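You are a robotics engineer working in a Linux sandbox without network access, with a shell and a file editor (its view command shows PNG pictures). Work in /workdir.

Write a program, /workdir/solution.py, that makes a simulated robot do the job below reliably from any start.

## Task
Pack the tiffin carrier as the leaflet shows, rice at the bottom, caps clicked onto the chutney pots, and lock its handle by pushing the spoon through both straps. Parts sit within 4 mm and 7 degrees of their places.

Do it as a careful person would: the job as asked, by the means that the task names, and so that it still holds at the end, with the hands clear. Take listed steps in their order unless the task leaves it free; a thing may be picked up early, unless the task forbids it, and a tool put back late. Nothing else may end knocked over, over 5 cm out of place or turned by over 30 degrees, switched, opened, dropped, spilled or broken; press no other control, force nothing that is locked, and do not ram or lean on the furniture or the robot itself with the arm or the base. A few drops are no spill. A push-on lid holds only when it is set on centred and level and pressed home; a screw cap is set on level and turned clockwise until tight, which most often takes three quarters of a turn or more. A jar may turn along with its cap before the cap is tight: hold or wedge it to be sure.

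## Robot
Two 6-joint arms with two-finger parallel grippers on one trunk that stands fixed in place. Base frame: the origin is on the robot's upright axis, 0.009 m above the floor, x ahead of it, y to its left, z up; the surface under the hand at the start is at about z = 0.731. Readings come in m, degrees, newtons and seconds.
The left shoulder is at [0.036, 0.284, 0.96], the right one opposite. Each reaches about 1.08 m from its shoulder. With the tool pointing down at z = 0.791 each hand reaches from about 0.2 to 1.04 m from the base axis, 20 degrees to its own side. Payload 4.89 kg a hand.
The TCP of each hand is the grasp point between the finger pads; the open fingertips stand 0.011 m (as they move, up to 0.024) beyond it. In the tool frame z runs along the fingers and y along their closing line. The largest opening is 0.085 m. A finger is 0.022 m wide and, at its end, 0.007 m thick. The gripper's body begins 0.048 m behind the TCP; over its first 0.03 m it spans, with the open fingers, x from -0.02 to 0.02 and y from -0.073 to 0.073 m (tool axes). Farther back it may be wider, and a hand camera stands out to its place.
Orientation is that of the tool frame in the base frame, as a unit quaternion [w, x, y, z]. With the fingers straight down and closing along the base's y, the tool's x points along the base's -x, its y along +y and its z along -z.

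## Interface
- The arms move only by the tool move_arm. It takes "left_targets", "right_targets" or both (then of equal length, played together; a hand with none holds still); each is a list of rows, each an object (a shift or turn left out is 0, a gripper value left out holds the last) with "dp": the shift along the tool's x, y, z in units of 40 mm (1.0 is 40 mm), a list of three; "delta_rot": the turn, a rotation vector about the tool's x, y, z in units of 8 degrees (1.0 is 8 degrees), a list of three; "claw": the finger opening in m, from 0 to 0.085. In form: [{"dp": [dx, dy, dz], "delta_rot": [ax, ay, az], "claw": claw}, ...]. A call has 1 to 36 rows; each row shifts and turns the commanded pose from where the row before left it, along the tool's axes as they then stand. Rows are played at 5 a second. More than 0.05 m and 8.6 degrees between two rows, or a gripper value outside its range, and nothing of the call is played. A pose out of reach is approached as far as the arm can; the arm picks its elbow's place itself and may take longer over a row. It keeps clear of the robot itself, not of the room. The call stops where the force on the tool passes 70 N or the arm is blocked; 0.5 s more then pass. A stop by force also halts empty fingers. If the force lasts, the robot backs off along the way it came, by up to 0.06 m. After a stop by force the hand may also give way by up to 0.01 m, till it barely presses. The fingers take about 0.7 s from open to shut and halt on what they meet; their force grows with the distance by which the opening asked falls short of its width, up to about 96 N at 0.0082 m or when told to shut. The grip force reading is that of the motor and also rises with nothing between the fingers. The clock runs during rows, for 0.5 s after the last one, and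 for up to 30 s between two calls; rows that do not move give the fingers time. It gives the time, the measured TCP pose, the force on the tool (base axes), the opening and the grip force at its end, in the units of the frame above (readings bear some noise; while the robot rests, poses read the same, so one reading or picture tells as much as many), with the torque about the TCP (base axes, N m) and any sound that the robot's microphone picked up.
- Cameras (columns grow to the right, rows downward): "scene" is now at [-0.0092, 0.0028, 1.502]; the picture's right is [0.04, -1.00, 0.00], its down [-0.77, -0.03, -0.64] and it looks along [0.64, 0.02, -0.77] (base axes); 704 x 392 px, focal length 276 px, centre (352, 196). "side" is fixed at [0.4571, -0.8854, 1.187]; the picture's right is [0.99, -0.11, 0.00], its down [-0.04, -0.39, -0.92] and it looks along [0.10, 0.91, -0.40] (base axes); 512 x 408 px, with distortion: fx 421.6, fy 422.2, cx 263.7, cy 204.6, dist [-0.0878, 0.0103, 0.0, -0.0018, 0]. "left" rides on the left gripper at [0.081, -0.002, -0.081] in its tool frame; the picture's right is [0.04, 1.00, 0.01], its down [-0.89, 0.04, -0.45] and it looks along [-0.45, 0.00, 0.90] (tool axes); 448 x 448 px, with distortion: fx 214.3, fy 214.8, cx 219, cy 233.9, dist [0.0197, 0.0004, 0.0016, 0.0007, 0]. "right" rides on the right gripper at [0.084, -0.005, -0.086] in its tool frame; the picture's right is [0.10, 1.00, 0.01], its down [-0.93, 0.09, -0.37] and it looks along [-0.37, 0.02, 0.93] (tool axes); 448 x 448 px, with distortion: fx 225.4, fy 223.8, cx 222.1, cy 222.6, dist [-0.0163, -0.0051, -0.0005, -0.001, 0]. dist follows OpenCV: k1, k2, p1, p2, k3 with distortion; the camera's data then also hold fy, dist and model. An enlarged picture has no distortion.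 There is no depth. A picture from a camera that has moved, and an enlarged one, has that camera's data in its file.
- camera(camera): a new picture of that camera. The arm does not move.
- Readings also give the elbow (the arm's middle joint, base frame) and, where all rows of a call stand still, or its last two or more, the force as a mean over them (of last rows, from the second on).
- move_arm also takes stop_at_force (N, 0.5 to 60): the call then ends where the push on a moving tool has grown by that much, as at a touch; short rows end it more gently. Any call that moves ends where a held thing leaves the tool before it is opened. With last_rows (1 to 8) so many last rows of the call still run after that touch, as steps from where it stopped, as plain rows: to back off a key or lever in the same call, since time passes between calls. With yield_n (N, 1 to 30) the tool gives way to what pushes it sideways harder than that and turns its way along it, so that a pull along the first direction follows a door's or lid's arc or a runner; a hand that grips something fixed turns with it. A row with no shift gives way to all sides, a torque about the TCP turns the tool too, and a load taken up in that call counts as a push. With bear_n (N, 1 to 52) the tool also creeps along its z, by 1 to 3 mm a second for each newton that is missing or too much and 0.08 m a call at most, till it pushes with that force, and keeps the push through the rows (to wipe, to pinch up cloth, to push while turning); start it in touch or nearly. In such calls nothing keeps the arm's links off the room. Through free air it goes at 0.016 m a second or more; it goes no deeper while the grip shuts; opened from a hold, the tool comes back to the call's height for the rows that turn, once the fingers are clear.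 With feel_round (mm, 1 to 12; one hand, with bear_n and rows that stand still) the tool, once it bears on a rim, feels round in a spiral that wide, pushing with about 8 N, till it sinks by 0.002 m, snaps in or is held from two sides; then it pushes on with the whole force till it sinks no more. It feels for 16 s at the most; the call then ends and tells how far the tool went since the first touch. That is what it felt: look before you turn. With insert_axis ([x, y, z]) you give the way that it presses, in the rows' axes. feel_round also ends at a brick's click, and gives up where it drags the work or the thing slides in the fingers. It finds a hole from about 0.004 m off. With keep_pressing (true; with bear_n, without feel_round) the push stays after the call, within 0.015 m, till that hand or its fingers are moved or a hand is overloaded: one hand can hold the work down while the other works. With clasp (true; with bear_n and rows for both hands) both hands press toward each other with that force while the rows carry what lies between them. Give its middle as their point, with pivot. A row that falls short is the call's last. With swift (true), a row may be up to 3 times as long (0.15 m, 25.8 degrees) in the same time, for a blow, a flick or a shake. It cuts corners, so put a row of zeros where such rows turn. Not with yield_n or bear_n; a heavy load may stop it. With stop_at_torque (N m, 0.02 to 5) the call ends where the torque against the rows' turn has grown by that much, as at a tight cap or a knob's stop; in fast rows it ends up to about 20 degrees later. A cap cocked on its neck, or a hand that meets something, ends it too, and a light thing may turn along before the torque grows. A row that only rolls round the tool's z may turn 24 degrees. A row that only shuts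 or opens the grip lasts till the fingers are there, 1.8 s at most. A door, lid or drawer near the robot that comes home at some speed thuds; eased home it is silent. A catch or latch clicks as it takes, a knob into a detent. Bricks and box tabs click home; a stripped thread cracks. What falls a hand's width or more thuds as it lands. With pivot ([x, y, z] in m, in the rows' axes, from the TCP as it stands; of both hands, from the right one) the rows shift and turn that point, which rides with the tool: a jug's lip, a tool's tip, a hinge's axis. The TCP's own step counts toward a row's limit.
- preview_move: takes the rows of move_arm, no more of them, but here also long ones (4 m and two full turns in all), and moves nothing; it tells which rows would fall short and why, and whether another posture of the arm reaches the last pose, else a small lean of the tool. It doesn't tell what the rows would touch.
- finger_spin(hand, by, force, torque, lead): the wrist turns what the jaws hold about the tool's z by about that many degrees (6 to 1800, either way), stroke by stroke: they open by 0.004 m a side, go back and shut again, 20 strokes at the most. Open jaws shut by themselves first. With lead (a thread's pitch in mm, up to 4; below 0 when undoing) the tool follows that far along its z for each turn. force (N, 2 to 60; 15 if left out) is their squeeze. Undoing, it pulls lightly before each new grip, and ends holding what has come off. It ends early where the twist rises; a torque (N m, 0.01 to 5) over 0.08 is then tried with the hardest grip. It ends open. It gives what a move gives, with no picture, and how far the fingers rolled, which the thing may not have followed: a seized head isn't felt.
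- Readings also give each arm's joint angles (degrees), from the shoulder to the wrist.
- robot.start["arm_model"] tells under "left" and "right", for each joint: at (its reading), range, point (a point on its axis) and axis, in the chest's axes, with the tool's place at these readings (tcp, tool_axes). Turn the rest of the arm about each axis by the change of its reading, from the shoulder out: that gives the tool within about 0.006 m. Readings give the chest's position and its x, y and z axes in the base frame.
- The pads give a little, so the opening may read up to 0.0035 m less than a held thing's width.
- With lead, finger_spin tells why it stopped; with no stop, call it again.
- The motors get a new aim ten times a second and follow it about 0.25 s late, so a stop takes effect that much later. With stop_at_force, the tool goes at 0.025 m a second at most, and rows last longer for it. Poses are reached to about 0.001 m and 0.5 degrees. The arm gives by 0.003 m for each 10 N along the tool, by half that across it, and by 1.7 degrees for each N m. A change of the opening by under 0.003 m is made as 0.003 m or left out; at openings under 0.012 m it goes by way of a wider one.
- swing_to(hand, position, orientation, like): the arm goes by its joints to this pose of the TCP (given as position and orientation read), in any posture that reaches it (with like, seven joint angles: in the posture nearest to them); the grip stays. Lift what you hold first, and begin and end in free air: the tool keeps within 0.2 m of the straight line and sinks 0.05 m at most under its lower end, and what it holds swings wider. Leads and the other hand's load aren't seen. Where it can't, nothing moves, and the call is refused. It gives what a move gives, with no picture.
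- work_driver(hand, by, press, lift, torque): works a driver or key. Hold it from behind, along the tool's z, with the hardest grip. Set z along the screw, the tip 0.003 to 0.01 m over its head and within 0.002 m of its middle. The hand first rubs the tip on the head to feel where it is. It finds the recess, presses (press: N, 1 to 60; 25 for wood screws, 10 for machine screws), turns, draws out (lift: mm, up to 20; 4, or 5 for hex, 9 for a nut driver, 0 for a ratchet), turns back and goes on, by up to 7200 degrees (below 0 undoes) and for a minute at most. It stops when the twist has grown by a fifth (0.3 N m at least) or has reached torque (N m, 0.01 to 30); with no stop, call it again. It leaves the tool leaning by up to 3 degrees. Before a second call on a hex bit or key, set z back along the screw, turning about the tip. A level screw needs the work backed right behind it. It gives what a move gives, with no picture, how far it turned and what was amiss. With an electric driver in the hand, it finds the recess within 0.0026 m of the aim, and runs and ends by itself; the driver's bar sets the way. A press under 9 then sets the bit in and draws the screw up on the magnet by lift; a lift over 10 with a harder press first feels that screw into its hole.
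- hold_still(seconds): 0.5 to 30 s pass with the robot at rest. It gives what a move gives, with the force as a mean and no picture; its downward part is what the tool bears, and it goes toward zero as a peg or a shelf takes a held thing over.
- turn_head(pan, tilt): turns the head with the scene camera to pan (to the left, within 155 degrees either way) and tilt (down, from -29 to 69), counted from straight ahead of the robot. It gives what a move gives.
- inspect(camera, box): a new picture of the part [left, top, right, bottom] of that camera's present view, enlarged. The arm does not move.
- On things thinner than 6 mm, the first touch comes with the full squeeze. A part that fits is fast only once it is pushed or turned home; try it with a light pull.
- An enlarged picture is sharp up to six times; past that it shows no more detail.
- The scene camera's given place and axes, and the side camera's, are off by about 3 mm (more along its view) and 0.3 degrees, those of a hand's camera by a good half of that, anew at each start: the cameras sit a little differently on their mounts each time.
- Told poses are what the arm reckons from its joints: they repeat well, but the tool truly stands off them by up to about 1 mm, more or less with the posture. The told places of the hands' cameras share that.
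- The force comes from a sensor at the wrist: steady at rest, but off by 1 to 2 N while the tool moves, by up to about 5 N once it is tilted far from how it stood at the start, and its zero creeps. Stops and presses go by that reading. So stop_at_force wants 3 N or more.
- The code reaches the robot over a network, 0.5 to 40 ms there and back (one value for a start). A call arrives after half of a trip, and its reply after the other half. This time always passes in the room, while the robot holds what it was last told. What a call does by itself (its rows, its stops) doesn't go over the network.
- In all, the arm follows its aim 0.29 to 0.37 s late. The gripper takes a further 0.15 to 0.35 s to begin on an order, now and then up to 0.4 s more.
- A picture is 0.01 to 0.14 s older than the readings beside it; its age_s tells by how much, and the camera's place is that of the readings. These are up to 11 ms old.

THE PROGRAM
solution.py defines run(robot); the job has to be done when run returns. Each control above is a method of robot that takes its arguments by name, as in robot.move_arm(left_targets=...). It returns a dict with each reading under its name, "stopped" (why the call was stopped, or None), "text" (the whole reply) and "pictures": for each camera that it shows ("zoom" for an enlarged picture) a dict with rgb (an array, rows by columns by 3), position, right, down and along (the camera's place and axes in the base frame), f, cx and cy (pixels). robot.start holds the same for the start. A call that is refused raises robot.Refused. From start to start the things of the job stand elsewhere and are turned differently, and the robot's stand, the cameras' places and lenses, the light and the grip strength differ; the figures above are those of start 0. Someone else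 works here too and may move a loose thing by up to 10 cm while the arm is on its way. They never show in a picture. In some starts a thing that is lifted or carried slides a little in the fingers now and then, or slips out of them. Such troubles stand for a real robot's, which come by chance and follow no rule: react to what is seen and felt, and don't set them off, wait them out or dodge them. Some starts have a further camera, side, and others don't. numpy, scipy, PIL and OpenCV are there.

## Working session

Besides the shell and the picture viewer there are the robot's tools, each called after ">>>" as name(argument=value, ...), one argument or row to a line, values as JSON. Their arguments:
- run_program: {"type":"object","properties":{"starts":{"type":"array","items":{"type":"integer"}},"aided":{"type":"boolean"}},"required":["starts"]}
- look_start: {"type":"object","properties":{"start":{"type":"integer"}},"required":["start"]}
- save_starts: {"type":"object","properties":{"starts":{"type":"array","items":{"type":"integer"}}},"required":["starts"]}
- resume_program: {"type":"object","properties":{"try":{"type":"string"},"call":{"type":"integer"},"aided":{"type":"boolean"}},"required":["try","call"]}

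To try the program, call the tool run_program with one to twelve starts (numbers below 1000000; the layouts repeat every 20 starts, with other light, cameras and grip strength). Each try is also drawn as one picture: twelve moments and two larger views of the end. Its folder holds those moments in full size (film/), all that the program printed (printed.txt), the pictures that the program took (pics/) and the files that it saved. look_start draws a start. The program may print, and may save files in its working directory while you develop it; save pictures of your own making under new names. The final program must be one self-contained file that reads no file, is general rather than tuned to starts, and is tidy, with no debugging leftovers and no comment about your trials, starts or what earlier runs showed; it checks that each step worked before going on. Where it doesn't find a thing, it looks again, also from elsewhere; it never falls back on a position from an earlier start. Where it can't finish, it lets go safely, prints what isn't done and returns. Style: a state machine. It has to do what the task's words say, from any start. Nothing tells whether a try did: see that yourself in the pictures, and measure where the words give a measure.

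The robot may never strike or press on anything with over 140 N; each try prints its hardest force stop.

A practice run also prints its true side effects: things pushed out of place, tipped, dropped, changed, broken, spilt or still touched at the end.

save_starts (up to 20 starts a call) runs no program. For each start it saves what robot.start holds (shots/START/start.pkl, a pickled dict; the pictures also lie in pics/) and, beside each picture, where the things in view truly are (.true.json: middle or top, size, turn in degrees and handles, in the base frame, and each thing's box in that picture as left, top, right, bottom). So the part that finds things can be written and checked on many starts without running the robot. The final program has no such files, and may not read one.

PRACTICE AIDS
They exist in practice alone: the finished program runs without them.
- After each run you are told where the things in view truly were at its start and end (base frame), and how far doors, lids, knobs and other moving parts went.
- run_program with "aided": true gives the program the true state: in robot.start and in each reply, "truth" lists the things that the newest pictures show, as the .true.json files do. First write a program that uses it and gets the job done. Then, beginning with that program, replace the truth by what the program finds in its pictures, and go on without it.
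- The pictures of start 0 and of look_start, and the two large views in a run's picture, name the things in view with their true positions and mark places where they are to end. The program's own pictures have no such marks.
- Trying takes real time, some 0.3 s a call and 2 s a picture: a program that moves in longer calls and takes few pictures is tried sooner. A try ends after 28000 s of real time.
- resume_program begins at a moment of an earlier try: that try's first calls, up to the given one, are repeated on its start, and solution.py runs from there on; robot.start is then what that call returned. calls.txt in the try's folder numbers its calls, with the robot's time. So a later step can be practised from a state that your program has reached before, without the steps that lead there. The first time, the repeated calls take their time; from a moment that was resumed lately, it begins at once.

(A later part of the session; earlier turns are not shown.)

```bash
cd /workdir && cat src/i_job.py
```

```text
# ----------------------------------------------------------------------------------------------------- the job

class State(Enum):
    SURVEY = auto()
    CALIBRATE = auto()
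    CHOOSE = auto()
    SEARCH = auto()
    LOOK = auto()
    PLAN = auto()
    TAKE = auto()
    AIM = auto()
    PLACE = auto()
    THREAD = auto()
    SET_ASIDE = auto()
    PRESS = auto()
    CHECK = auto()
    RECOVER = auto()
    FINISH = auto()


class Grip(Enum):
    GOOD = auto()
    POOR = "it has shifted in the fingers"
    LOST = "it slipped out of the fingers"


SURFACE_GUESS = 740.0
TROUBLES_A_STEP = 12
DODGES = np.r_[circle(0, 0, 1), circle(1.5, 0, 4), circle(2.8, 0, 8)]   # where to try next when a part catches
SPOON_LEGS = (138, 3.5), (24, 20), (0, 3.5)     # how far the spoon has yet to go after each push, and its speed
CALIBRATION_VIEWS = [((0, 0, 1), 270, 0), ((-0.5, 0, 1), 290, 0), ((0, -0.5, 1), 300, -90), ((0.35, 0, 1), 290, -45),
                     ((0, 0.5, 1), 300, 0), ((-0.2, 0, 1), 280, 90), ((0, 0, 1), 430, 45)]


class Packer:
    """The state machine. Each state is the method of its name, which returns the next state or raises Trouble."""

    def __init__(self, robot):
        self.robot = robot
        self.head = Camera(robot, "scene")
        self.arms = [Arm(robot, "left"), Arm(robot, "right")]
        self.bench = None
        self.packed = {}        # the parts in place, by the name of their step
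        self.troubles = 0       # in the present step
        self.part = None        # the part at work,
        self.seat = None        # where it is going,
        self.visit = None       # how the hand gets to it or to its seat,
        self.held = None        # and its pose in the tool frame while it is gripped
        self.way_out = []       # the poses that lead the hand back to the safe height

    def run(self, state=State.SURVEY):
        while state:
            try:
                state = getattr(self, state.name.lower())()
            except (Trouble, self.robot.Refused) as trouble:
                print(f"{self.step.name if self.step else 'end'}: {trouble}")
                self.troubles += 1
                state = state is not State.FINISH and (State.RECOVER if self.troubles < TROUBLES_A_STEP else State.FINISH)
        undone = [step.name for step in STEPS if step.name not in self.packed]
        print("Not done: " + ", ".join(undone) if undone else "The tiffin carrier is packed and locked.")

    # ---- states

    def survey(self):
        """Finds the frame, the leaflet and the loose parts roughly, from afar."""
        for arm in self.arms:
            arm.move(arm.parking)
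        for eye, y in product([self.head] + self.arms, (0, 250, -250)):
            sights = [(eye.view(middle, 180), middle, (170, 200)) for middle in lattice((520, 800), y, SURFACE_GUESS)]
            frame = best_of(find for sight, scale in product(sights, span(0.9, 1.16, 0.02))
                            for find in recognise(FRAME, *sight, scale))
            if frame:
                break
        else:
            raise Trouble("the frame is nowhere to be seen")
        self.bench = bench = Bench(frame.pose, frame.scale)
        behind = bench.board @ (0, -170, 0)
        leaflet = best_of(recognise(LEAFLET, self.head.view(behind, 230), behind, (100, 170), 1.0))
        bench.parts.append(Part(LEAFLET, leaflet.pose if leaflet else Pose(behind), loose=False))
        self.move_in()
        bench.notice(self.head_sights())
        return State.CALIBRATE

    def calibrate(self):
        """Learns how each hand's camera sits, and the size of the parts, from views round a tin."""
        bench, scales, frame_views = self.bench, [], []
        for arm in self.arms:
            self.use(arm)
            tins = [part for part in bench.loose() if part.kind in TINS]
            if not tins:
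                raise Trouble("no tin is to be seen")
            tin = min(tins, key=lambda part: apart(part.pose.p, arm.shoulder))
            views = [self.views(self.middle(tin), 95, [direction], distance, yaw)[0]
                     for direction, distance, yaw in CALIBRATION_VIEWS]
            found = measure_mount(views, tin.pose, bench.scale)
            if found.quality < 0.5:
                raise Trouble(f"the views of the {arm.name} camera don't agree")
            arm.camera.correction = arm.camera.correction @ found.correction
            scales.append(found.scale)
            bench.anchor(Pose((*bench.board.p[:2], found.pose.p[2]), bench.board.axes), np.mean(scales))
            frame_views += self.stereo(Part(FRAME, bench.board.raised(60)), 130)
        found = measure(FRAME, frame_views, bench.board, bench.scale, 30)
        if found.quality < 0.4:
            raise Trouble("the frame isn't where it seemed to be")
        bench.anchor(found.pose, bench.scale)
        self.move_in()
        self.packed["frame"] = bench.frame
        return State.CHOOSE

    def choose(self):
        if not self.step:
            return State.FINISH
        parts = self.bench.loose(self.step.kind)
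        if not parts:
            return State.SEARCH
        self.part = min(parts, key=lambda part: (not self.bench.in_carrier(part.pose.p), part.tries))
        self.part.tries += 1
        return State.LOOK

    def search(self):
        """Looks for a missing part with the head's camera, then with the hands' cameras all over the bench."""
        bench = self.bench
        self.travel(self.arm.parking)
        bench.notice(self.head_sights())
        for x, y in product((400, 150, -150, -400), (-150, 30, 210)):
            if bench.loose(self.step.kind):
                break
            self.use(self.arms[x < 0])
            middle = bench.board @ (x, y, 0)
            bench.notice([(self.views(middle, 200, [UP], 400)[0], middle, (140, 170))])
        if not bench.loose(self.step.kind):
            raise Trouble("it is nowhere to be seen")
        return State.CHOOSE

    def look(self):
        """Measures the part and its neighbours."""
        bench, part = self.bench, self.part
        self.use(self.arms[bool(bench.aside(part.pose.p) < 0) or part.kind is SPOON])
        if part.kind.small and bench.in_carrier(part.pose.p):
            self.look_into_carrier()
        views = self.stereo(part, part.kind.radius / 2 + 100)
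        bench.notice([(view, np.r_[part.pose.p[:2], bench.board.p[2]], (120, 120)) for view in views])
        for other in bench.loose():
            if apart(other.pose.p, part.pose.p) < other.kind.radius / 2 + part.kind.radius / 2 + 85:
                if bench.in_carrier(other.pose.p):
                    guess = other.pose.raised(self.true_seat().p[2] - other.pose.p[2])
                    found = measure(other.kind.on_any_ground, views, guess, bench.scale, seated=True)
                else:
                    found = measure(other.kind, views, other.pose, bench.scale)
                likely = other is part or abs(found.pose.p[2] - other.pose.p[2]) < 16
                if found.quality > 0.45 and likely and bench.vacant(found.pose.p, other):
                    other.pose = found.pose
                elif other is part:
                    bench.parts.remove(part)
        if part not in bench.parts:
            raise Trouble("it isn't where it was last seen")
        return self.accept() if self.sits_right() else State.PLAN

    def plan(self):
        """Chooses hand and grip, or both hands for a tin. What no grip gets to its seat goes to a free spot first."""
        bench, part = self.bench, self.part
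        pairs = [self.arms, self.arms[::-1]] if part.kind in TINS else []
        singles = [(arm, None) for arm in self.arms if arm.side * bench.aside(part.pose.p) > -200]
        for self.seat, teams in product([self.true_seat()] + bench.free_spots(part), (pairs, singles)):
            visits = {arm: visit for arm, helper in teams if (visit := plan_take(arm, bench, part, self.seat, helper))}
            if visits:
                self.use(min(visits, key=lambda arm: visits[arm].cost + 0.15 * (arm is not self.arm)))
                self.visit = visits[self.arm]
                return State.TAKE
        raise Trouble("no hand can get at it")

    def take(self):
        arm, part, scale = self.arm, self.part, self.bench.scale
        grip = part.pose.inverse() @ self.visit.goal
        part.grasps += (self.visit.goal,)
        opening = HOLDS[part.kind].width * scale + OPEN_TO_TAKE
        for helper, offset in self.visit.helpers.items():
            arm.join(helper, offset, self.visit.top, opening)
        self.approach(self.visit, opening)
        view = arm.view(self.middle(part), part.kind.radius * scale + 15)
        found = fit(part.kind, [view], part.pose, scale, (1, 1, 1, 0, 0, 0.5 * bool(part.kind.period)))
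        if found.quality < 0.4:
            raise Trouble("it has moved")
        part.pose = found.pose
        part.home = part.home or part.pose
        goal = part.pose @ grip
        arm.settle(goal.moved(0.7 * LIFT))
        if arm.feel(goal, 4, speed=12, near=3) > 3:
            raise Trouble("the fingers met something")
        self.close_on(HOLDS[part.kind])
        error = arm.pose.inverse() @ goal
        self.held = turn(y=error.rotation[1]).moved(error.p * (1, 0, 1)) @ grip.inverse()
        if part.kind is SPOON and part.pose.p[2] > self.bench.board.p[2] + TIN_HEIGHT:
            self.way_out = [pose.moved(part.pose.axes[:, 0] * SPOON_STROKE * scale) for pose in (goal, self.way_out[1])]
        if arm.feel(self.way_out[0], 9 if part.kind in TINS else 5, speed=25):
            self.let_go(OPEN_TO_TAKE)
            self.way_out = [aloft(arm, self.bench, arm.goal)]
            raise Trouble("it doesn't come free")
        self.way_out.pop(0)
        self.measure_load()
        self.withdraw()
        return State.AIM if self.bench.in_carrier(self.seat.p) else State.SET_ASIDE

    def aim(self):
        """Measures the seat with the hand turned as it will be there, so that the camera's errors cancel."""
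        arm, bench = self.arm, self.bench
        if not self.find_way_in():
            return State.SET_ASIDE
        base = self.packed[self.step.base]
        base = Part(STRAPS, base.pose) if self.part.kind is HANDLE else base
        tool = Pose(axes=self.visit.goal.axes)
        ahead, views = np.arcsin(tool.axes[2, 0]) / (5 if self.part.kind is SPOON else 2) + 0.05, []
        for side in (0.25, -0.25):
            back = tool @ unit(np.array([np.sin(ahead), side, -np.cos(ahead)]))
            pose = tool.moved(self.middle(base) + 200 * back) @ Pose(-arm.camera.mount.p)
            pose = pose.moved(back * (aloft(arm, bench, pose, self.load).p[2] - pose.p[2]) / back[2])
            self.travel(arm.drawn_in(aloft(arm, bench, pose, self.load)), rest=2)
            views.append(arm.view(self.middle(base), 125 if base.kind is FRAME else base.kind.radius * 1.2 + 20))
        self.measure_load()
        self.remeasure(base, views)
        if not self.find_way_in():
            return State.SET_ASIDE
        return State.THREAD if self.part.kind is SPOON else State.PLACE

    def place(self):
        arm, hold = self.arm, HOLDS[self.part.kind]
        self.approach(self.visit)
        arm.settle(self.visit.hover)
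        self.land(self.visit, hold)
        self.part.pose = self.visit.rest.levelled()
        self.let_go(hold.play)
        self.withdraw()
        return State.CHECK

    def thread(self):
        """Pushes the spoon through one strap after the other, lined up before each with the head's camera."""
        arm, seat, scale = self.arm, self.seat, self.bench.scale
        self.approach(self.visit)
        neck, misses = shift(x=58 * scale), 0
        for _ in range(30):
            to_go = self.measure_spoon()
            if abs(to_go) < 1.3:
                self.part.pose = seat
                self.let_go(HOLDS[SPOON].play)
                self.withdraw()
                return State.CHECK
            aside, up, _ = DODGES[misses % len(DODGES)] / 2.7
            aim = seat @ neck @ turn(0, up, aside) @ neck.inverse() @ self.held.inverse()
            stop, speed = next(leg for leg in SPOON_LEGS if leg[0] < max(to_go - 5, 1))
            back = scale * seat.axes[:, 0]
            arm.settle(aim.moved(to_go * back))
            self.way_out[0] = aim.moved(SPOON_STROKE * back)
            if not arm.try_move(aim.moved(stop * back), speed=speed, stop_at_force=3):
                arm.move(arm.goal.moved(5 * back), speed=20, rest=2)
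                misses += 1
        raise Trouble("it doesn't go through the straps")

    def set_aside(self):
        self.put_down()
        raise Trouble("it was set aside for a better grip")

    def check(self):
        """Looks whether the part sits where the leaflet has it."""
        part, scale = self.part, self.bench.scale
        views = self.look_into_carrier() if part.kind.small else self.close_ups(part)
        if part.kind is SPOON:
            self.remeasure(self.packed["handle"], views)
        found = measure(part.kind.on_any_ground, views, self.true_seat(), scale, 12, twist=6, seated=True)
        if found.quality < 0.4:
            raise Trouble("it isn't to be seen in its place")
        part.pose = found.pose
        if not self.sits_right():
            raise Trouble("it doesn't sit right")
        return self.accept()

    def press(self):
        """Presses a cap with the fingertips, harder and harder, until it clicks."""
        for arm in sorted(self.arms, key=lambda arm: arm is not self.arm):
            if visit := plan_press(arm, self.bench, self.part):
                break
        else:
            raise Trouble("no hand can press it")
        self.use(arm)
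        self.approach(visit, 0)
        arm.feel(visit.goal.raised(-4), 3, speed=7, near=8)
        for force in (20, 35, 52):
            if not self.clicked:
                arm.play([{}] * 10, bear_n=force)
        arm.catch_up()
        if not self.clicked:
            raise Trouble("it didn't click")
        self.tick_off()
        self.withdraw()
        self.look_into_carrier()
        return State.CHOOSE

    def recover(self):
        """Brings the hand back to the safe height, and goes on with the part or looks for it anew."""
        grip = self.get_clear()
        if not self.packed:
            return State.SURVEY
        if not self.held:
            return State.CHOOSE
        return State.AIM if grip is Grip.GOOD and self.troubles % 3 else State.SET_ASIDE

    def finish(self):
        """Sets down what is still held, and takes the hand away."""
        self.get_clear()
        if self.held:
            self.put_down()
        self.travel(self.arm.parking)

    # ---- what is being done

    @property
    def step(self):
        """The next step. A part that already lies in the carrier goes to the nearest of its kind's free seats."""
        undone, part = [step for step in STEPS if step.name not in self.packed], self.part
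        if undone and part and part.loose and part.kind is undone[0].kind and self.bench.in_carrier(part.pose.p):
            return min((step for step in undone if step.kind is part.kind),
                       key=lambda step: apart(self.true_seat(step).p, part.pose.p))
        return undone[0] if undone else None

    @property
    def load(self):
        return self.held @ (self.bench.scale * self.part.kind.solid)

    def middle(self, part):
        return part.pose @ (UP * part.kind.level * self.bench.scale)

    def true_seat(self, step=None):
        step = step or self.step
        return self.packed[step.base].pose.levelled() @ Pose(step.seat.p * self.bench.scale, step.seat.axes)

    @property
    def clicked(self):
        return any(arm.clicked for arm in self.arms)

    def sits_right(self):
        if self.part.kind is CAP and self.clicked and self.bench.in_carrier(self.part.pose.p):
            return True
        error = self.true_seat().inverse() @ self.part.pose
        return np.linalg.norm(error.p) < 4 and error.tilt < (7 if self.part.kind.small else 2)

    def accept(self):
        return State.PRESS if self.part.kind is CAP else self.tick_off()

    def find_way_in(self):
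        self.seat = self.true_seat()
        self.visit = plan_release(self.arm, self.bench, self.part, self.seat, self.held.inverse())
        return self.visit

    def tick_off(self):
        self.part.loose = False
        self.packed[self.step.name] = self.part
        self.troubles = 0
        for arm in self.arms:
            arm.clicked = False
        return State.CHOOSE

    # ---- seeing

    def head_sights(self):
        middles = self.bench.board @ lattice((370, 0, -370), (-130, 170), 0)
        return [(self.head.view(middle, 180), middle, (170, 210)) for middle in middles]

    def views(self, point, radius, directions, distance=300, yaw=None):
        views = []
        for pose in vantages(self.arm, self.bench, point, directions, distance, yaw):
            self.travel(pose, rest=2)
            views.append(self.arm.view(point, radius))
        return views

    def stereo(self, part, radius, spread=0.28):
        """Two views from above, past the carrier's sides; after each trouble from somewhat elsewhere."""
        point, board = self.middle(part), self.bench.board
        outward = board.axes[:, 0] if self.bench.in_carrier(point) else point - board.p
        outward = part.pose.axes[:, 0] if part.kind is SPOON else outward
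        change = (0, 25, -25)[self.troubles % 3]
        across = turn(z=change) @ (spread * unit(np.cross(UP, outward)))
        return self.views(point, radius, [UP + across, UP - across], 260, self.arm.yaw(self.arm.goal) + 2 * change)

    def close_ups(self, part):
        return self.stereo(part, part.kind.radius * self.bench.scale + 15, spread=0.2 if part.kind.small or part.kind in TINS else 0.28)

    def look_into_carrier(self):
        """Views of the top tin, which is measured anew in them."""
        tin = [part for part in self.packed.values() if part.kind in TINS][-1]
        views = self.close_ups(tin)
        self.remeasure(tin, views)
        return views

    def remeasure(self, part, views):
        """Brings a part of the carrier, and what lies in it, up to date: the stack shifts a little as it grows."""
        scale, frame = self.bench.scale, self.bench.frame
        kind = SEATED_HANDLE if part.kind is HANDLE else part.kind.on_any_ground
        guesses = [part.pose]
        if kind is not STRAPS:
            guesses.append(triangulate(kind, views, part.pose, scale, 12, height_known=True))
        slack = 3, 3, {FRAME: 0, STRAPS: 0, SEATED_HANDLE: 0.2}.get(kind, 3), 0, 0, 1.5 * bool(kind.period)
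        found = refit(kind, views, guesses, scale, slack)
        if found.quality < 0.3:
            raise Trouble(f"the {part.kind.name} isn't to be seen in its place")
        for content in self.bench.contents(part):
            content.pose = found.pose @ part.pose.inverse() @ content.pose
        part.pose = found.pose
        if kind in TINS:
            centred = Pose((*part.pose.p[:2], frame.pose.p[2]), part.pose.axes)
            found = refit(STRAPS, views, [frame.pose, centred], scale, (2, 1, 0, 0, 0, 1))
        if kind in (*TINS, STRAPS) and found.quality > 0.5:
            frame.pose = found.pose

    def judge_grip(self):
        """Sees how the part sits in the fingers, if it still does. The grip on soft food is too light to go by."""
        arm, kind, scale = self.arm, self.part.kind, self.bench.scale
        view = arm.view(arm.pose @ self.held @ (UP * kind.level * scale), 1.3 * kind.radius * scale + 5)
        found = measure_held(kind, [view], arm.pose, self.held, scale)
        if found.quality > 0.58:
            self.held = arm.pose.inverse() @ found.pose
        if not (found.quality > 0.45 and HOLDS[kind].soft or arm.pinches()):
            return Grip.LOST
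        return Grip.GOOD if found.quality > 0.35 and arm.spans(HOLDS[kind].width * scale) else Grip.POOR

    def measure_spoon(self):
        """Sees how the spoon lies against the handle; returns how far it has yet to go."""
        arm, scale = self.arm, self.bench.scale
        if not arm.pinches():
            raise Trouble(Grip.LOST.value)
        view = self.head.view(self.seat @ (70, 0, 0), 115)
        found = sight_spoon(view, self.packed["handle"].pose, arm.pose @ self.held, scale)
        if found.quality > 0.45:
            self.held = arm.pose.inverse() @ found.pose
        return (self.seat.inverse() @ arm.pose @ self.held).p[0] / scale

    def measure_load(self):
        if (grip := self.judge_grip()) is not Grip.GOOD:
            raise Trouble(grip.value)

    # ---- moving

    def move_in(self):
        """Tells the arms where the bench is, and parks them beside the carrier."""
        board = self.bench.board
        for arm in self.arms:
            beside, arm.neighbour = board @ lattice((330 * arm.side, -330 * arm.side), board.p[0] - 420, 440)
            arm.board, arm.parking = board, down().moved(beside)
            arm.move(arm.parking)

    def use(self, arm):
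        if arm is not self.arm:
            self.travel(self.arm.parking)
            self.arm = arm

    def travel(self, pose, **options):
        self.arm.travel(pose, 140 if self.held else 200, **options)

    def approach(self, visit, opening=None):
        self.travel(visit.top, opening=opening)
        self.way_out = [visit.top]
        self.arm.move(visit.hover, speed=100, rest=2)
        self.way_out = [visit.hover, visit.top]

    def withdraw(self):
        while self.way_out:
            self.arm.move(self.way_out[0], speed=50 if len(self.way_out) > 1 else 120)
            self.way_out.pop(0)
        if not self.held:
            self.arm.part_ways()

    def close_on(self, hold):
        """Closes in two goes, as fast fingers dent.

        Jaws that are sent a millimetre past their first touch press hard, so soft food is felt for in small steps.
        """
        width = hold.width * self.bench.scale
        for tighter in 0.2 * self.part.slips + 0.35 * np.arange(10 if hold.soft else 1):
            opening = width - hold.squeeze - tighter
            if width > 12:
                self.arm.claw(max(opening + 3.2, width + 1.3 - tighter))
            self.arm.claw(opening)
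            if self.arm.pinches() and self.arm.spans(width):
                return
        self.arm.claw(width + OPEN_TO_TAKE)
        raise Trouble("the fingers didn't get hold of it")

    def let_go(self, play):
        """Opens no wider than need be, so that the pads guide what drops."""
        self.held = None
        for wider in (0, 3):
            self.arm.claw(HOLDS[self.part.kind].width * self.bench.scale + play + wider)
            if self.arm.squeeze < 1.2:
                break

    def land(self, visit, hold):
        """Feels the way into the seat, making up for what the part slides in the fingers.

        Where the part catches on an edge, it tries again a little to the side.
        """
        arm, back = self.arm, unit(visit.way)
        across = unit(np.cross(back, (1, 0, 0)))
        dodges = DODGES @ [across, np.cross(back, across), back]
        aim, load, misses = visit.goal, self.load, 0
        for _ in dodges:
            self.measure_load()
            if np.linalg.norm(self.load - load, axis=1).max() > 2:
                aim, load, misses = visit.rest @ self.held.inverse(), self.load, 0
                if np.linalg.norm((aim.inverse() @ visit.goal).rotation) > 4:
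                    raise Trouble("it has turned in the fingers")
            goal = aim.moved(dodges[misses])
            arm.move(goal.moved(back * (back @ (arm.goal.p - goal.p))), speed=20)
            short = arm.feel(goal.moved(-hold.beyond * back), 4, speed=7, near=hold.near + hold.beyond) - hold.beyond
            if hold.beyond and not arm.touched:
                raise Trouble("it finds nothing to rest on")
            if short < hold.near:
                return
            arm.move(goal.moved((short + 3) * back), speed=20, rest=2)
            misses += 1
        raise Trouble("it doesn't go into its place")

    def put_down(self):
        """Sets the part on a free spot, feeling all the way down, as it may hang lower than it should."""
        arm, bench, part = self.arm, self.bench, self.part
        visits = (plan_release(arm, bench, part, spot, self.held.inverse()) for spot in bench.free_spots(part))
        visit = next(filter(None, visits), None)
        if not visit:
            raise Trouble("there is no room to set it down")
        self.travel(visit.top)
        self.way_out = [visit.top]
        if not arm.feel(visit.goal.raised(20), 4, speed=25):
            arm.feel(visit.goal.raised(-HOLDS[part.kind].beyond), 4, speed=7, near=12)
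        part.pose = visit.rest.levelled()
        self.let_go(HOLDS[part.kind].play)
        self.withdraw()

    def get_clear(self):
        """Withdraws the hand, and tells how it holds the part, if it held it."""
        grip = self.held and self.judge_grip()
        if grip is Grip.LOST:
            fallen = (self.arm.pose @ self.held).levelled()
            level = self.true_seat() if self.bench.in_carrier(fallen.p) else self.bench.board
            self.part.pose = fallen.raised(level.p[2] - fallen.p[2])
            self.part.slips += 1
            self.let_go(HOLDS[self.part.kind].play)
        self.withdraw()
        return grip


def run(robot):
    Packer(robot).run()
```

```bash
cd /workdir && cat src/a_geometry.py src/b_gripper.py src/c_view.py src/g_arm.py
```

```text
"""Packs the tiffin carrier as its leaflet shows and locks the handle with the spoon.

Lengths are in millimetres and angles in degrees, in the robot's base frame. A part's own frame has its origin in
the middle of its foot, z up, and x along its straps, lugs or length. Sizes are nominal: the cameras measure the
one factor by which the set at hand differs from them.
"""
from copy import copy
from dataclasses import dataclass, field, replace
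from enum import Enum, auto
from functools import lru_cache, partial
from itertools import cycle, product
from operator import attrgetter

import cv2
import numpy as np
from scipy.spatial.transform import Rotation


class Trouble(Exception):
    """A step did not go as it should."""


# ---------------------------------------------------------------------------------------------------- geometry

UP = np.array([0.0, 0.0, 1.0])


class Pose:
    """A rigid placement. It is applied to another pose, or to points, with @."""

    def __init__(self, p=(0, 0, 0), axes=np.eye(3)):
        self.p = np.array(p, float)
        self.axes = np.array(axes, float)

    def __matmul__(self, other):
        if isinstance(other, Pose):
            return Pose(self.p + self.axes @ other.p, self.axes @ other.axes)
        return np.asarray(other) @ self.axes.T + self.p

    def inverse(self):
        return Pose(-self.p @ self.axes, self.axes.T)

    def moved(self, step):
        return Pose(self.p + step, self.axes)

    def raised(self, height):
        return self.moved(UP * height)

    def levelled(self):
        return Pose(self.p, turn(z=self.yaw).axes)

    @property
    def yaw(self):
        """The turn about the upright that remains once the tilt is taken out."""
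        a = self.axes
        return np.degrees(np.arctan2(a[1, 0] - a[0, 1], a[0, 0] + a[1, 1]))

    @property
    def tilt(self):
        return np.degrees(np.arccos(np.clip(self.axes[2, 2], -1, 1)))

    @property
    def rotation(self):
        return Rotation.from_matrix(self.axes).as_rotvec(degrees=True)


def shift(x=0.0, y=0.0, z=0.0):
    return Pose((x, y, z))


def turn(x=0.0, y=0.0, z=0.0):
    return Pose(axes=cv2.Rodrigues(np.radians([x, y, z]))[0])


def down(yaw=0.0, pitch=0.0):
    """The tool pointing down, turned about the upright and then leant about its closing line."""
    return turn(z=yaw) @ turn(y=180 + pitch)


def unit(vectors):
    return vectors / (np.linalg.norm(vectors, axis=-1, keepdims=True) + 1e-12)


def wrap(angle, period=360):
    return (angle + period / 2) % period - period / 2


def apart(a, b):
    """The distance of two points as seen from above."""
    return np.linalg.norm((np.asarray(a) - b)[..., :2], axis=-1)


def circle(radius, z, count):
    angles = np.linspace(0, 2 * np.pi, count, endpoint=False)
    return np.c_[radius * np.cos(angles), radius * np.sin(angles), np.full(count, z)]


def lattice(xs, ys, zs):
    return np.stack(np.meshgrid(xs, ys, zs, indexing="ij"), -1).reshape(-1, 3).astype(float)


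# ----------------------------------------------------------------------------------------------------- gripper

WIDE_OPEN = 85.0


def finger_reach(opening):
    """How far the fingertips stand beyond the TCP: they swing on links."""
    return np.sqrt(57.5 ** 2 - (opening / 2 - 5.7) ** 2) - 33


@lru_cache(8)
def gripper_boxes(opening):
    """The hand as boxes in the tool frame, indexed by box, axis and (low, high)."""
    y, z = opening / 2, finger_reach(opening)
    finger = [(-11, 11, y, y + 7.5, z - 38, z),
              (-7.5, 7.5, y + 7.5, y + 12, z - 38, z - 6),
              (-7.5, 7.5, y + 7.5, y + 14, z - 38, z - 9),
              (-13, 13, y + 1, y + 16, z - 60, z - 38),
              (-7.5, 7.5, y + 14, y + 33, z - 60, z - 42),
              (-18, 18, 5, y + 12, -88, z - 60),
              (-6, 6, y + 12, y / 2 + 54, -58, z - 60),
              (-6, 6, 20, 71, -86, -55)]
    mirrored = [(x0, x1, -y1, -y0, z0, z1) for x0, x1, y0, y1, z0, z1 in finger]
    body = [(-13, 13, -43, 43, -110, -50), (-55, -30, -17, 17, -123, -81),
            (-38, 38, -22, 22, -240, -99), (-22, 22, -38, 38, -240, -99), (-31, 31, -31, 31, -240, -99)]
    camera = [(62, 104, -19, 19, -120, -79), (35, 75, -8, 8, -128, -101)]
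    return np.array(finger + mirrored + body + camera, np.float32).reshape(-1, 3, 2)


def lowest_point(tool, opening):
    return tool.p[2] + (gripper_boxes(opening) * tool.axes[2][:, None]).min(axis=2).sum(axis=1).min()


def clearances(obstacles, tool, opening):
    """The hand's distance from each set of points, as far as 20, leaving out what lies well below it."""
    boxes, floor = gripper_boxes(opening), lowest_point(tool, opening) - 1.5
    distances = np.full(len(obstacles), 20.0)
    for index, points in enumerate(obstacles):
        local = tool.inverse() @ points[points[:, 2] > floor]
        local = local[np.all(np.abs(local - (25, 0, -105)) < (100, 95, 155), axis=1), None].astype(np.float32)
        gaps = np.maximum(np.maximum(boxes[:, :, 0] - local, local - boxes[:, :, 1]), 0)
        distances[index] = np.sqrt(np.einsum("ijk,ijk->ij", gaps, gaps).min(initial=400))
    return distances


# ---------------------------------------------------------------------------------------------------- pictures

def camera_pose(picture):
    axes = np.array([picture["right"], picture["down"], picture["along"]]).T
    return Pose(1000 * np.array(picture["position"]), Rotation.from_matrix(axes).as_matrix())


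class View:
    """An undistorted picture, where it was taken from, and the hand that may hide some of it."""

    def __init__(self, picture, correction, tool=None, opening=None):
        self.rgb = picture["rgb"]
        self.tones = cv2.GaussianBlur(16 * np.sqrt(self.rgb.astype(np.float32) + 8), (0, 0), 0.8)
        self.pose = camera_pose(picture) @ correction
        self.focal = picture["f"]
        self.middle = np.array([picture["cx"], picture["cy"]]) - 0.5
        self.hidden = np.zeros(self.rgb.shape[:2], np.uint8)
        for box in gripper_boxes(opening)[:17] if tool else ():
            corners = self.pixels(tool @ lattice(*(box + (-1, 1))))
            cv2.fillConvexPoly(self.hidden, cv2.convexHull(np.clip(corners, -3e4, 3e4).astype(np.int32)), 1)

    def pixels(self, points):
        local = self.pose.inverse() @ points
        return self.focal * local[..., :2] / np.maximum(local[..., 2:], 1) + self.middle

    def sample(self, image, points):
        """The image's values at a two-dimensional array of points."""
        where = self.pixels(points).astype(np.float32)
        return cv2.remap(image, where, None, cv2.INTER_LINEAR, borderMode=cv2.BORDER_REPLICATE)

    def pixel_size(self, point):
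        return max((self.pose.inverse() @ point)[2], 30) / self.focal

    def shows(self, points):
        """Which points lie in the picture and not behind the fingers."""
        where = self.pixels(points)
        inside = np.all((where > 3) & (where < np.array(self.rgb.shape[1::-1]) - 4), axis=-1)
        where = (where * inside[..., None]).astype(int)
        return inside & (self.hidden[where[..., 1], where[..., 0]] == 0)


class Camera:
    """Takes enlarged pictures of a place. It rides on a hand or stands still."""

    def __init__(self, robot, name, carrier=Pose()):
        self.robot, self.name = robot, name
        self.lens = robot.camera(camera=name)["pictures"][name]
        self.mount = carrier.inverse() @ camera_pose(self.lens)
        self.correction = Pose()

    def view(self, point, radius, tool=None, opening=None):
        x, y, depth = ((tool or Pose()) @ self.mount @ self.correction).inverse() @ point
        size = np.array(self.lens["rgb"].shape[1::-1])
        half = size * np.clip(self.lens["f"] * radius / depth / size.min(), 1 / 12, 1 / 2)
        middle = self.lens["f"] * np.array([x, y]) / depth + (self.lens["cx"], self.lens["cy"])
        middle = np.clip(middle, half, size - half)
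        box = [int(round(edge)) for edge in np.r_[middle - half, middle + half]]
        return View(self.robot.inspect(camera=self.name, box=box)["pictures"]["zoom"], self.correction, tool, opening)


# -------------------------------------------------------------------------------------------------------- arms

class Arm:
    """One arm with its gripper and camera. While the other arm helps it to carry, both move as one."""

    ROW_SHIFT, ROW_TURN, ROWS_A_SECOND, ROWS_A_CALL = 40.0, 8.0, 5, 36
    ROOM_LEFT, ROOM_RIGHT = 535.0, 720.0    # how far the bench runs on beside the carrier
    BERTH = 170.0                           # how far camera and wrist stay from the other, parked hand
    ABREAST = 80.0                          # how far the left wrist stays left of the right one when both carry

    def __init__(self, robot, name):
        self.robot, self.name = robot, name
        self.side = 1 if name == "left" else -1
        self.reading = robot.start
        self.goal = self.pose
        self.row_axes = self.pose.axes
        self.camera = Camera(robot, name, self.pose)

        model = robot.start["arm_model"][name]
        joints, axes = 1000 * np.array(model["point"]), np.array(model["axis"])
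        self.shoulder = joints[0] + 1000 * np.array(robot.start["chest position"])
        self.span = sum(np.linalg.norm(np.cross(joints[b] - joints[a], axes[1])) for a, b in ((1, 3), (3, 4)))
        self.wrist_aside = (joints[5] - joints[0]) @ axes[1]
        self.wrist_link = abs((joints[6] - joints[5]) @ axes[5])
        self.wrist = -UP * abs((1000 * np.array(model["tcp"]) - joints[5]) @ axes[6])
        self.parking = down().moved(self.shoulder + (440, self.wrist_aside, 220))
        self.neighbour = self.parking.p * (1, -1, 1)
        self.board = turn(z=90)
        self.helpers = {}       # the arm that helps, with its tool's pose in this tool's frame
        self.clicked = False

    # ---- readings

    @property
    def pose(self):
        w, x, y, z = self.reading[self.name + "_orientation"]
        axes = Rotation.from_quat([x, y, z, w]).as_matrix()
        return Pose(1000 * np.array(self.reading[self.name + "_position"]), axes)

    @property
    def opening(self):
        return min(1000 * self.reading[self.name + "_gripper_width"], WIDE_OPEN)

    @property
    def squeeze(self):
        return self.reading[self.name + "_grip_force"]

    @property
    def touched(self):
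        return "force" in str(self.reading["stopped"])

    @property
    def mishap(self):
        if "left the tool" in str(self.reading["stopped"]):
            return Trouble("it slipped")
        return Trouble(f"the {self.name} arm did not get where it was sent")

    # ---- reach

    @property
    def team(self):
        return {self: Pose(), **self.helpers}

    def hands(self, tool):
        """Each arm that goes along to a tool pose, with the pose of its own tool."""
        return {arm: tool @ offset for arm, offset in self.team.items()}

    def helped_by(self, helpers):
        """A stand-in for this arm, to plan with."""
        arm = copy(self)
        arm.helpers = helpers
        return arm

    def posture(self, tool):
        """The arm's heading at a tool pose, the tool's turn against that, and where the forearm ends."""
        wrist = tool @ self.wrist - self.shoulder
        heading = np.arctan2(wrist[1], wrist[0]) - np.arcsin(np.clip(self.wrist_aside / np.hypot(*wrist[:2]), -1, 1))
        across = np.array([-np.sin(heading), np.cos(heading), 0])
        joint = wrist - self.wrist_link * unit(np.cross(tool.axes[:, 2], across)) - self.wrist_aside * across
        return np.degrees(heading), wrap((tool @ turn(y=180)).yaw - np.degrees(heading)), joint

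    def yaw(self, tool):
        """The tool's turn about the upright, counted the way round that the wrist turns."""
        return sum(self.posture(tool)[:2])

    def in_range(self, tool):
        """Whether a pose lies within the joints' ranges and keeps the arm off the walls."""
        _, twist, joint = self.posture(tool)
        return (abs(twist) < 155 and np.hypot(*joint[:2]) > 130 and np.linalg.norm(joint) < self.span - 12
                and -self.ROOM_RIGHT < (self.board.inverse() @ (self.shoulder + joint))[0] < self.ROOM_LEFT)

    def reaches(self, tool):
        """Whether a pose is in range and keeps the arms off each other."""
        hands = self.hands(tool).items()
        if self.helpers:
            clear = sum(arm.side * (pose @ arm.wrist)[1] for arm, pose in hands) > self.ABREAST
        else:
            gaps = tool @ [self.camera.mount.p, self.wrist] - self.neighbour
            clear = np.hypot(apart(gaps, 0), np.minimum(gaps[:, 2], 0)).min() > self.BERTH
        return clear and all(arm.in_range(pose) for arm, pose in hands)

    def turns_as_one(self, start, end):
        """Whether the wrists of both hands can turn the same way round from one pose to another."""
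        return np.ptp([arm.yaw(end @ offset) - arm.yaw(start @ offset) for arm, offset in self.team.items()]) < 180

    def drawn_in(self, pose):
        """The pose, moved level towards the parking place until it is within reach."""
        inward = unit(sum(arm.parking.p - pose.p for arm in self.team) * (1, 1, 0))
        return next(filter(self.reaches, (pose.moved(way * inward) for way in range(0, 200, 10))), pose)

    # ---- moves

    def steps(self, start, end, speed):
        """Poses along a straight line, one a row, turning the way round that the wrist allows."""
        yaws = self.yaw(start), self.yaw(end)
        leans = [(down(yaw).inverse() @ pose).rotation for pose, yaw in zip((start, end), yaws)]
        swing = abs(yaws[1] - yaws[0]) + np.linalg.norm(leans[1] - leans[0])
        count = int(max(np.linalg.norm(end.p - start.p) * self.ROWS_A_SECOND / speed,
                        swing * len(self.team) / self.ROW_TURN)) + 1
        line = np.linspace(np.r_[start.p, leans[0], yaws[0]], np.r_[end.p, leans[1], yaws[1]], count + 1)
        return [(down(at[6]) @ turn(*at[3:6])).moved(at[:3]) for at in line[1:]]

    def row_to(self, pose, opening):
        """The row that takes the goal to a pose. The robot rounds each row, so the next makes up for that."""
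        step = np.round((pose.p - self.goal.p) @ self.row_axes, 1)
        twist = np.round((self.goal.inverse() @ pose).rotation, 2)
        self.goal = self.goal.moved(self.row_axes @ step) @ turn(*twist)
        self.row_axes = self.row_axes @ turn(*twist).axes
        row = {"dp": (step / self.ROW_SHIFT).tolist(), "delta_rot": (twist / self.ROW_TURN).tolist()}
        return row if opening is None else {**row, "claw": float(np.clip(opening, 0, WIDE_OPEN)) / 1000}

    def play(self, *rows, **options):
        """Plays a list of rows, or one for each hand, and tells whether they ran to their end."""
        targets = {arm.name + "_targets": own for arm, own in zip(self.team, cycle(rows))}
        reading = self.robot.move_arm(**targets, **options)
        for arm in self.team:
            arm.reading = reading
        self.clicked |= "snap" in reading["text"].partition("heard:")[2]
        return not reading["stopped"] and "out of reach" not in reading["text"]

    def catch_up(self):
        """Lets the next rows count from where the hands truly are."""
        for arm in self.team:
            arm.goal = Pose(arm.pose.p, arm.goal.axes)

    def try_move(self, *poses, speed=200.0, opening=None, rest=1, **options):
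        """Moves through the poses and tells whether the hand got there."""
        path = [self.goal]
        for pose in poses:
            path += self.steps(path[-1], pose, speed)
        path += path[-1:] * rest
        for first in range(1, len(path), self.ROWS_A_CALL):
            rows = [[arm.row_to(pose @ offset, opening) for pose in path[first:first + self.ROWS_A_CALL]]
                    for arm, offset in self.team.items()]
            if not self.play(*rows, **options):
                for arm, own in zip(self.team, rows):
                    if np.abs([row["delta_rot"] for row in own]).sum() * self.ROW_TURN > 0.2 or not self.touched:
                        arm.goal, arm.row_axes = arm.pose, arm.pose.axes
                self.catch_up()
                return False
        return True

    def move(self, *poses, **options):
        """Moves through the poses into free air, and makes sure by the reading that the hand is there."""
        for way in (poses, poses[-1:], poses[-1:]):
            if not self.try_move(*way, **options):
                break
            if all(np.linalg.norm(arm.pose.p - arm.goal.p) < 4 for arm in self.team):
                return
            self.catch_up()
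        raise self.mishap

    def travel(self, pose, speed=200.0, **options):
        """Moves through free air on a way that stays within reach."""
        self.move(*map(self.drawn_in, self.steps(self.goal, pose, speed)[:-1]), pose, speed=speed, **options)

    def settle(self, pose):
        """Goes to a pose close by, making up for what the arm stands off its goal."""
        for arm in self.team:
            arm.goal = arm.pose
        self.move(pose, speed=60, rest=2)

    def feel(self, pose, force, speed=20.0, near=0.0):
        """Moves until the hand meets something that doesn't give; returns how far short of the pose it is."""
        short = np.inf
        while not self.try_move(pose, speed=speed, stop_at_force=force):
            before, short = short, np.linalg.norm(pose.p - self.pose.p)
            if not self.touched:
                raise self.mishap
            if short < near or short > before - 0.7:
                return short
        return 0.0

    def standing_off(self, tool, helping):
        """A helping hand's pose, moved away from this hand's."""
        return helping.moved(70 * unit((helping @ self.wrist - tool @ self.wrist) * (1, 1, 0)))

    def join(self, helper, offset, tool, opening):
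        """Brings both hands from their parking places to a pose, first the one on whose side of the bench it is."""
        self.travel(self.parking)
        stations = {self: tool, helper: helper.drawn_in(self.standing_off(tool, tool @ offset))}
        for arm in sorted(stations, key=lambda arm: apart(arm.parking.p, tool.p)):
            arm.travel(stations[arm], opening=opening)
        helper.move(tool @ offset, speed=80)
        self.helpers = {helper: offset}

    def part_ways(self):
        helpers, self.helpers = self.helpers, {}
        for helper in helpers:
            helper.move(helper.drawn_in(self.standing_off(self.goal, helper.goal)), speed=80)
            helper.travel(helper.parking)

    # ---- fingers and camera

    def claw(self, opening):
        self.play([{"claw": float(np.clip(opening, 0, WIDE_OPEN)) / 1000}, {}, {}])

    def pinches(self):
        """Whether the fingers press on something. A light touch takes several readings to tell."""
        forces = [] if self.reading["stopped"] else [self.squeeze]
        while len(forces) < 3 and sum(forces) < 1.05:
            self.play([{}])
            forces.append(self.squeeze)
        return sum(forces) > 1.05 and any(arm.opening > 1.5 for arm in self.team)

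    def spans(self, width):
        return all(abs(arm.opening - width) < min(4.5, 0.7 * width) for arm in self.team)

    def view(self, point, radius):
        return self.camera.view(point, radius, self.pose, self.opening)

    def viewpoint(self, point, direction, distance, yaw):
        """The pose whose camera sees a point, clear of the fingers, from a direction."""
        direction = unit(np.array(direction, float))
        lean = turn(*np.degrees(np.arccos(direction[2])) * unit(np.cross(UP, direction)))
        return (lean @ down(yaw, 8)).moved(point + distance * direction) @ Pose(-self.camera.mount.p)
```

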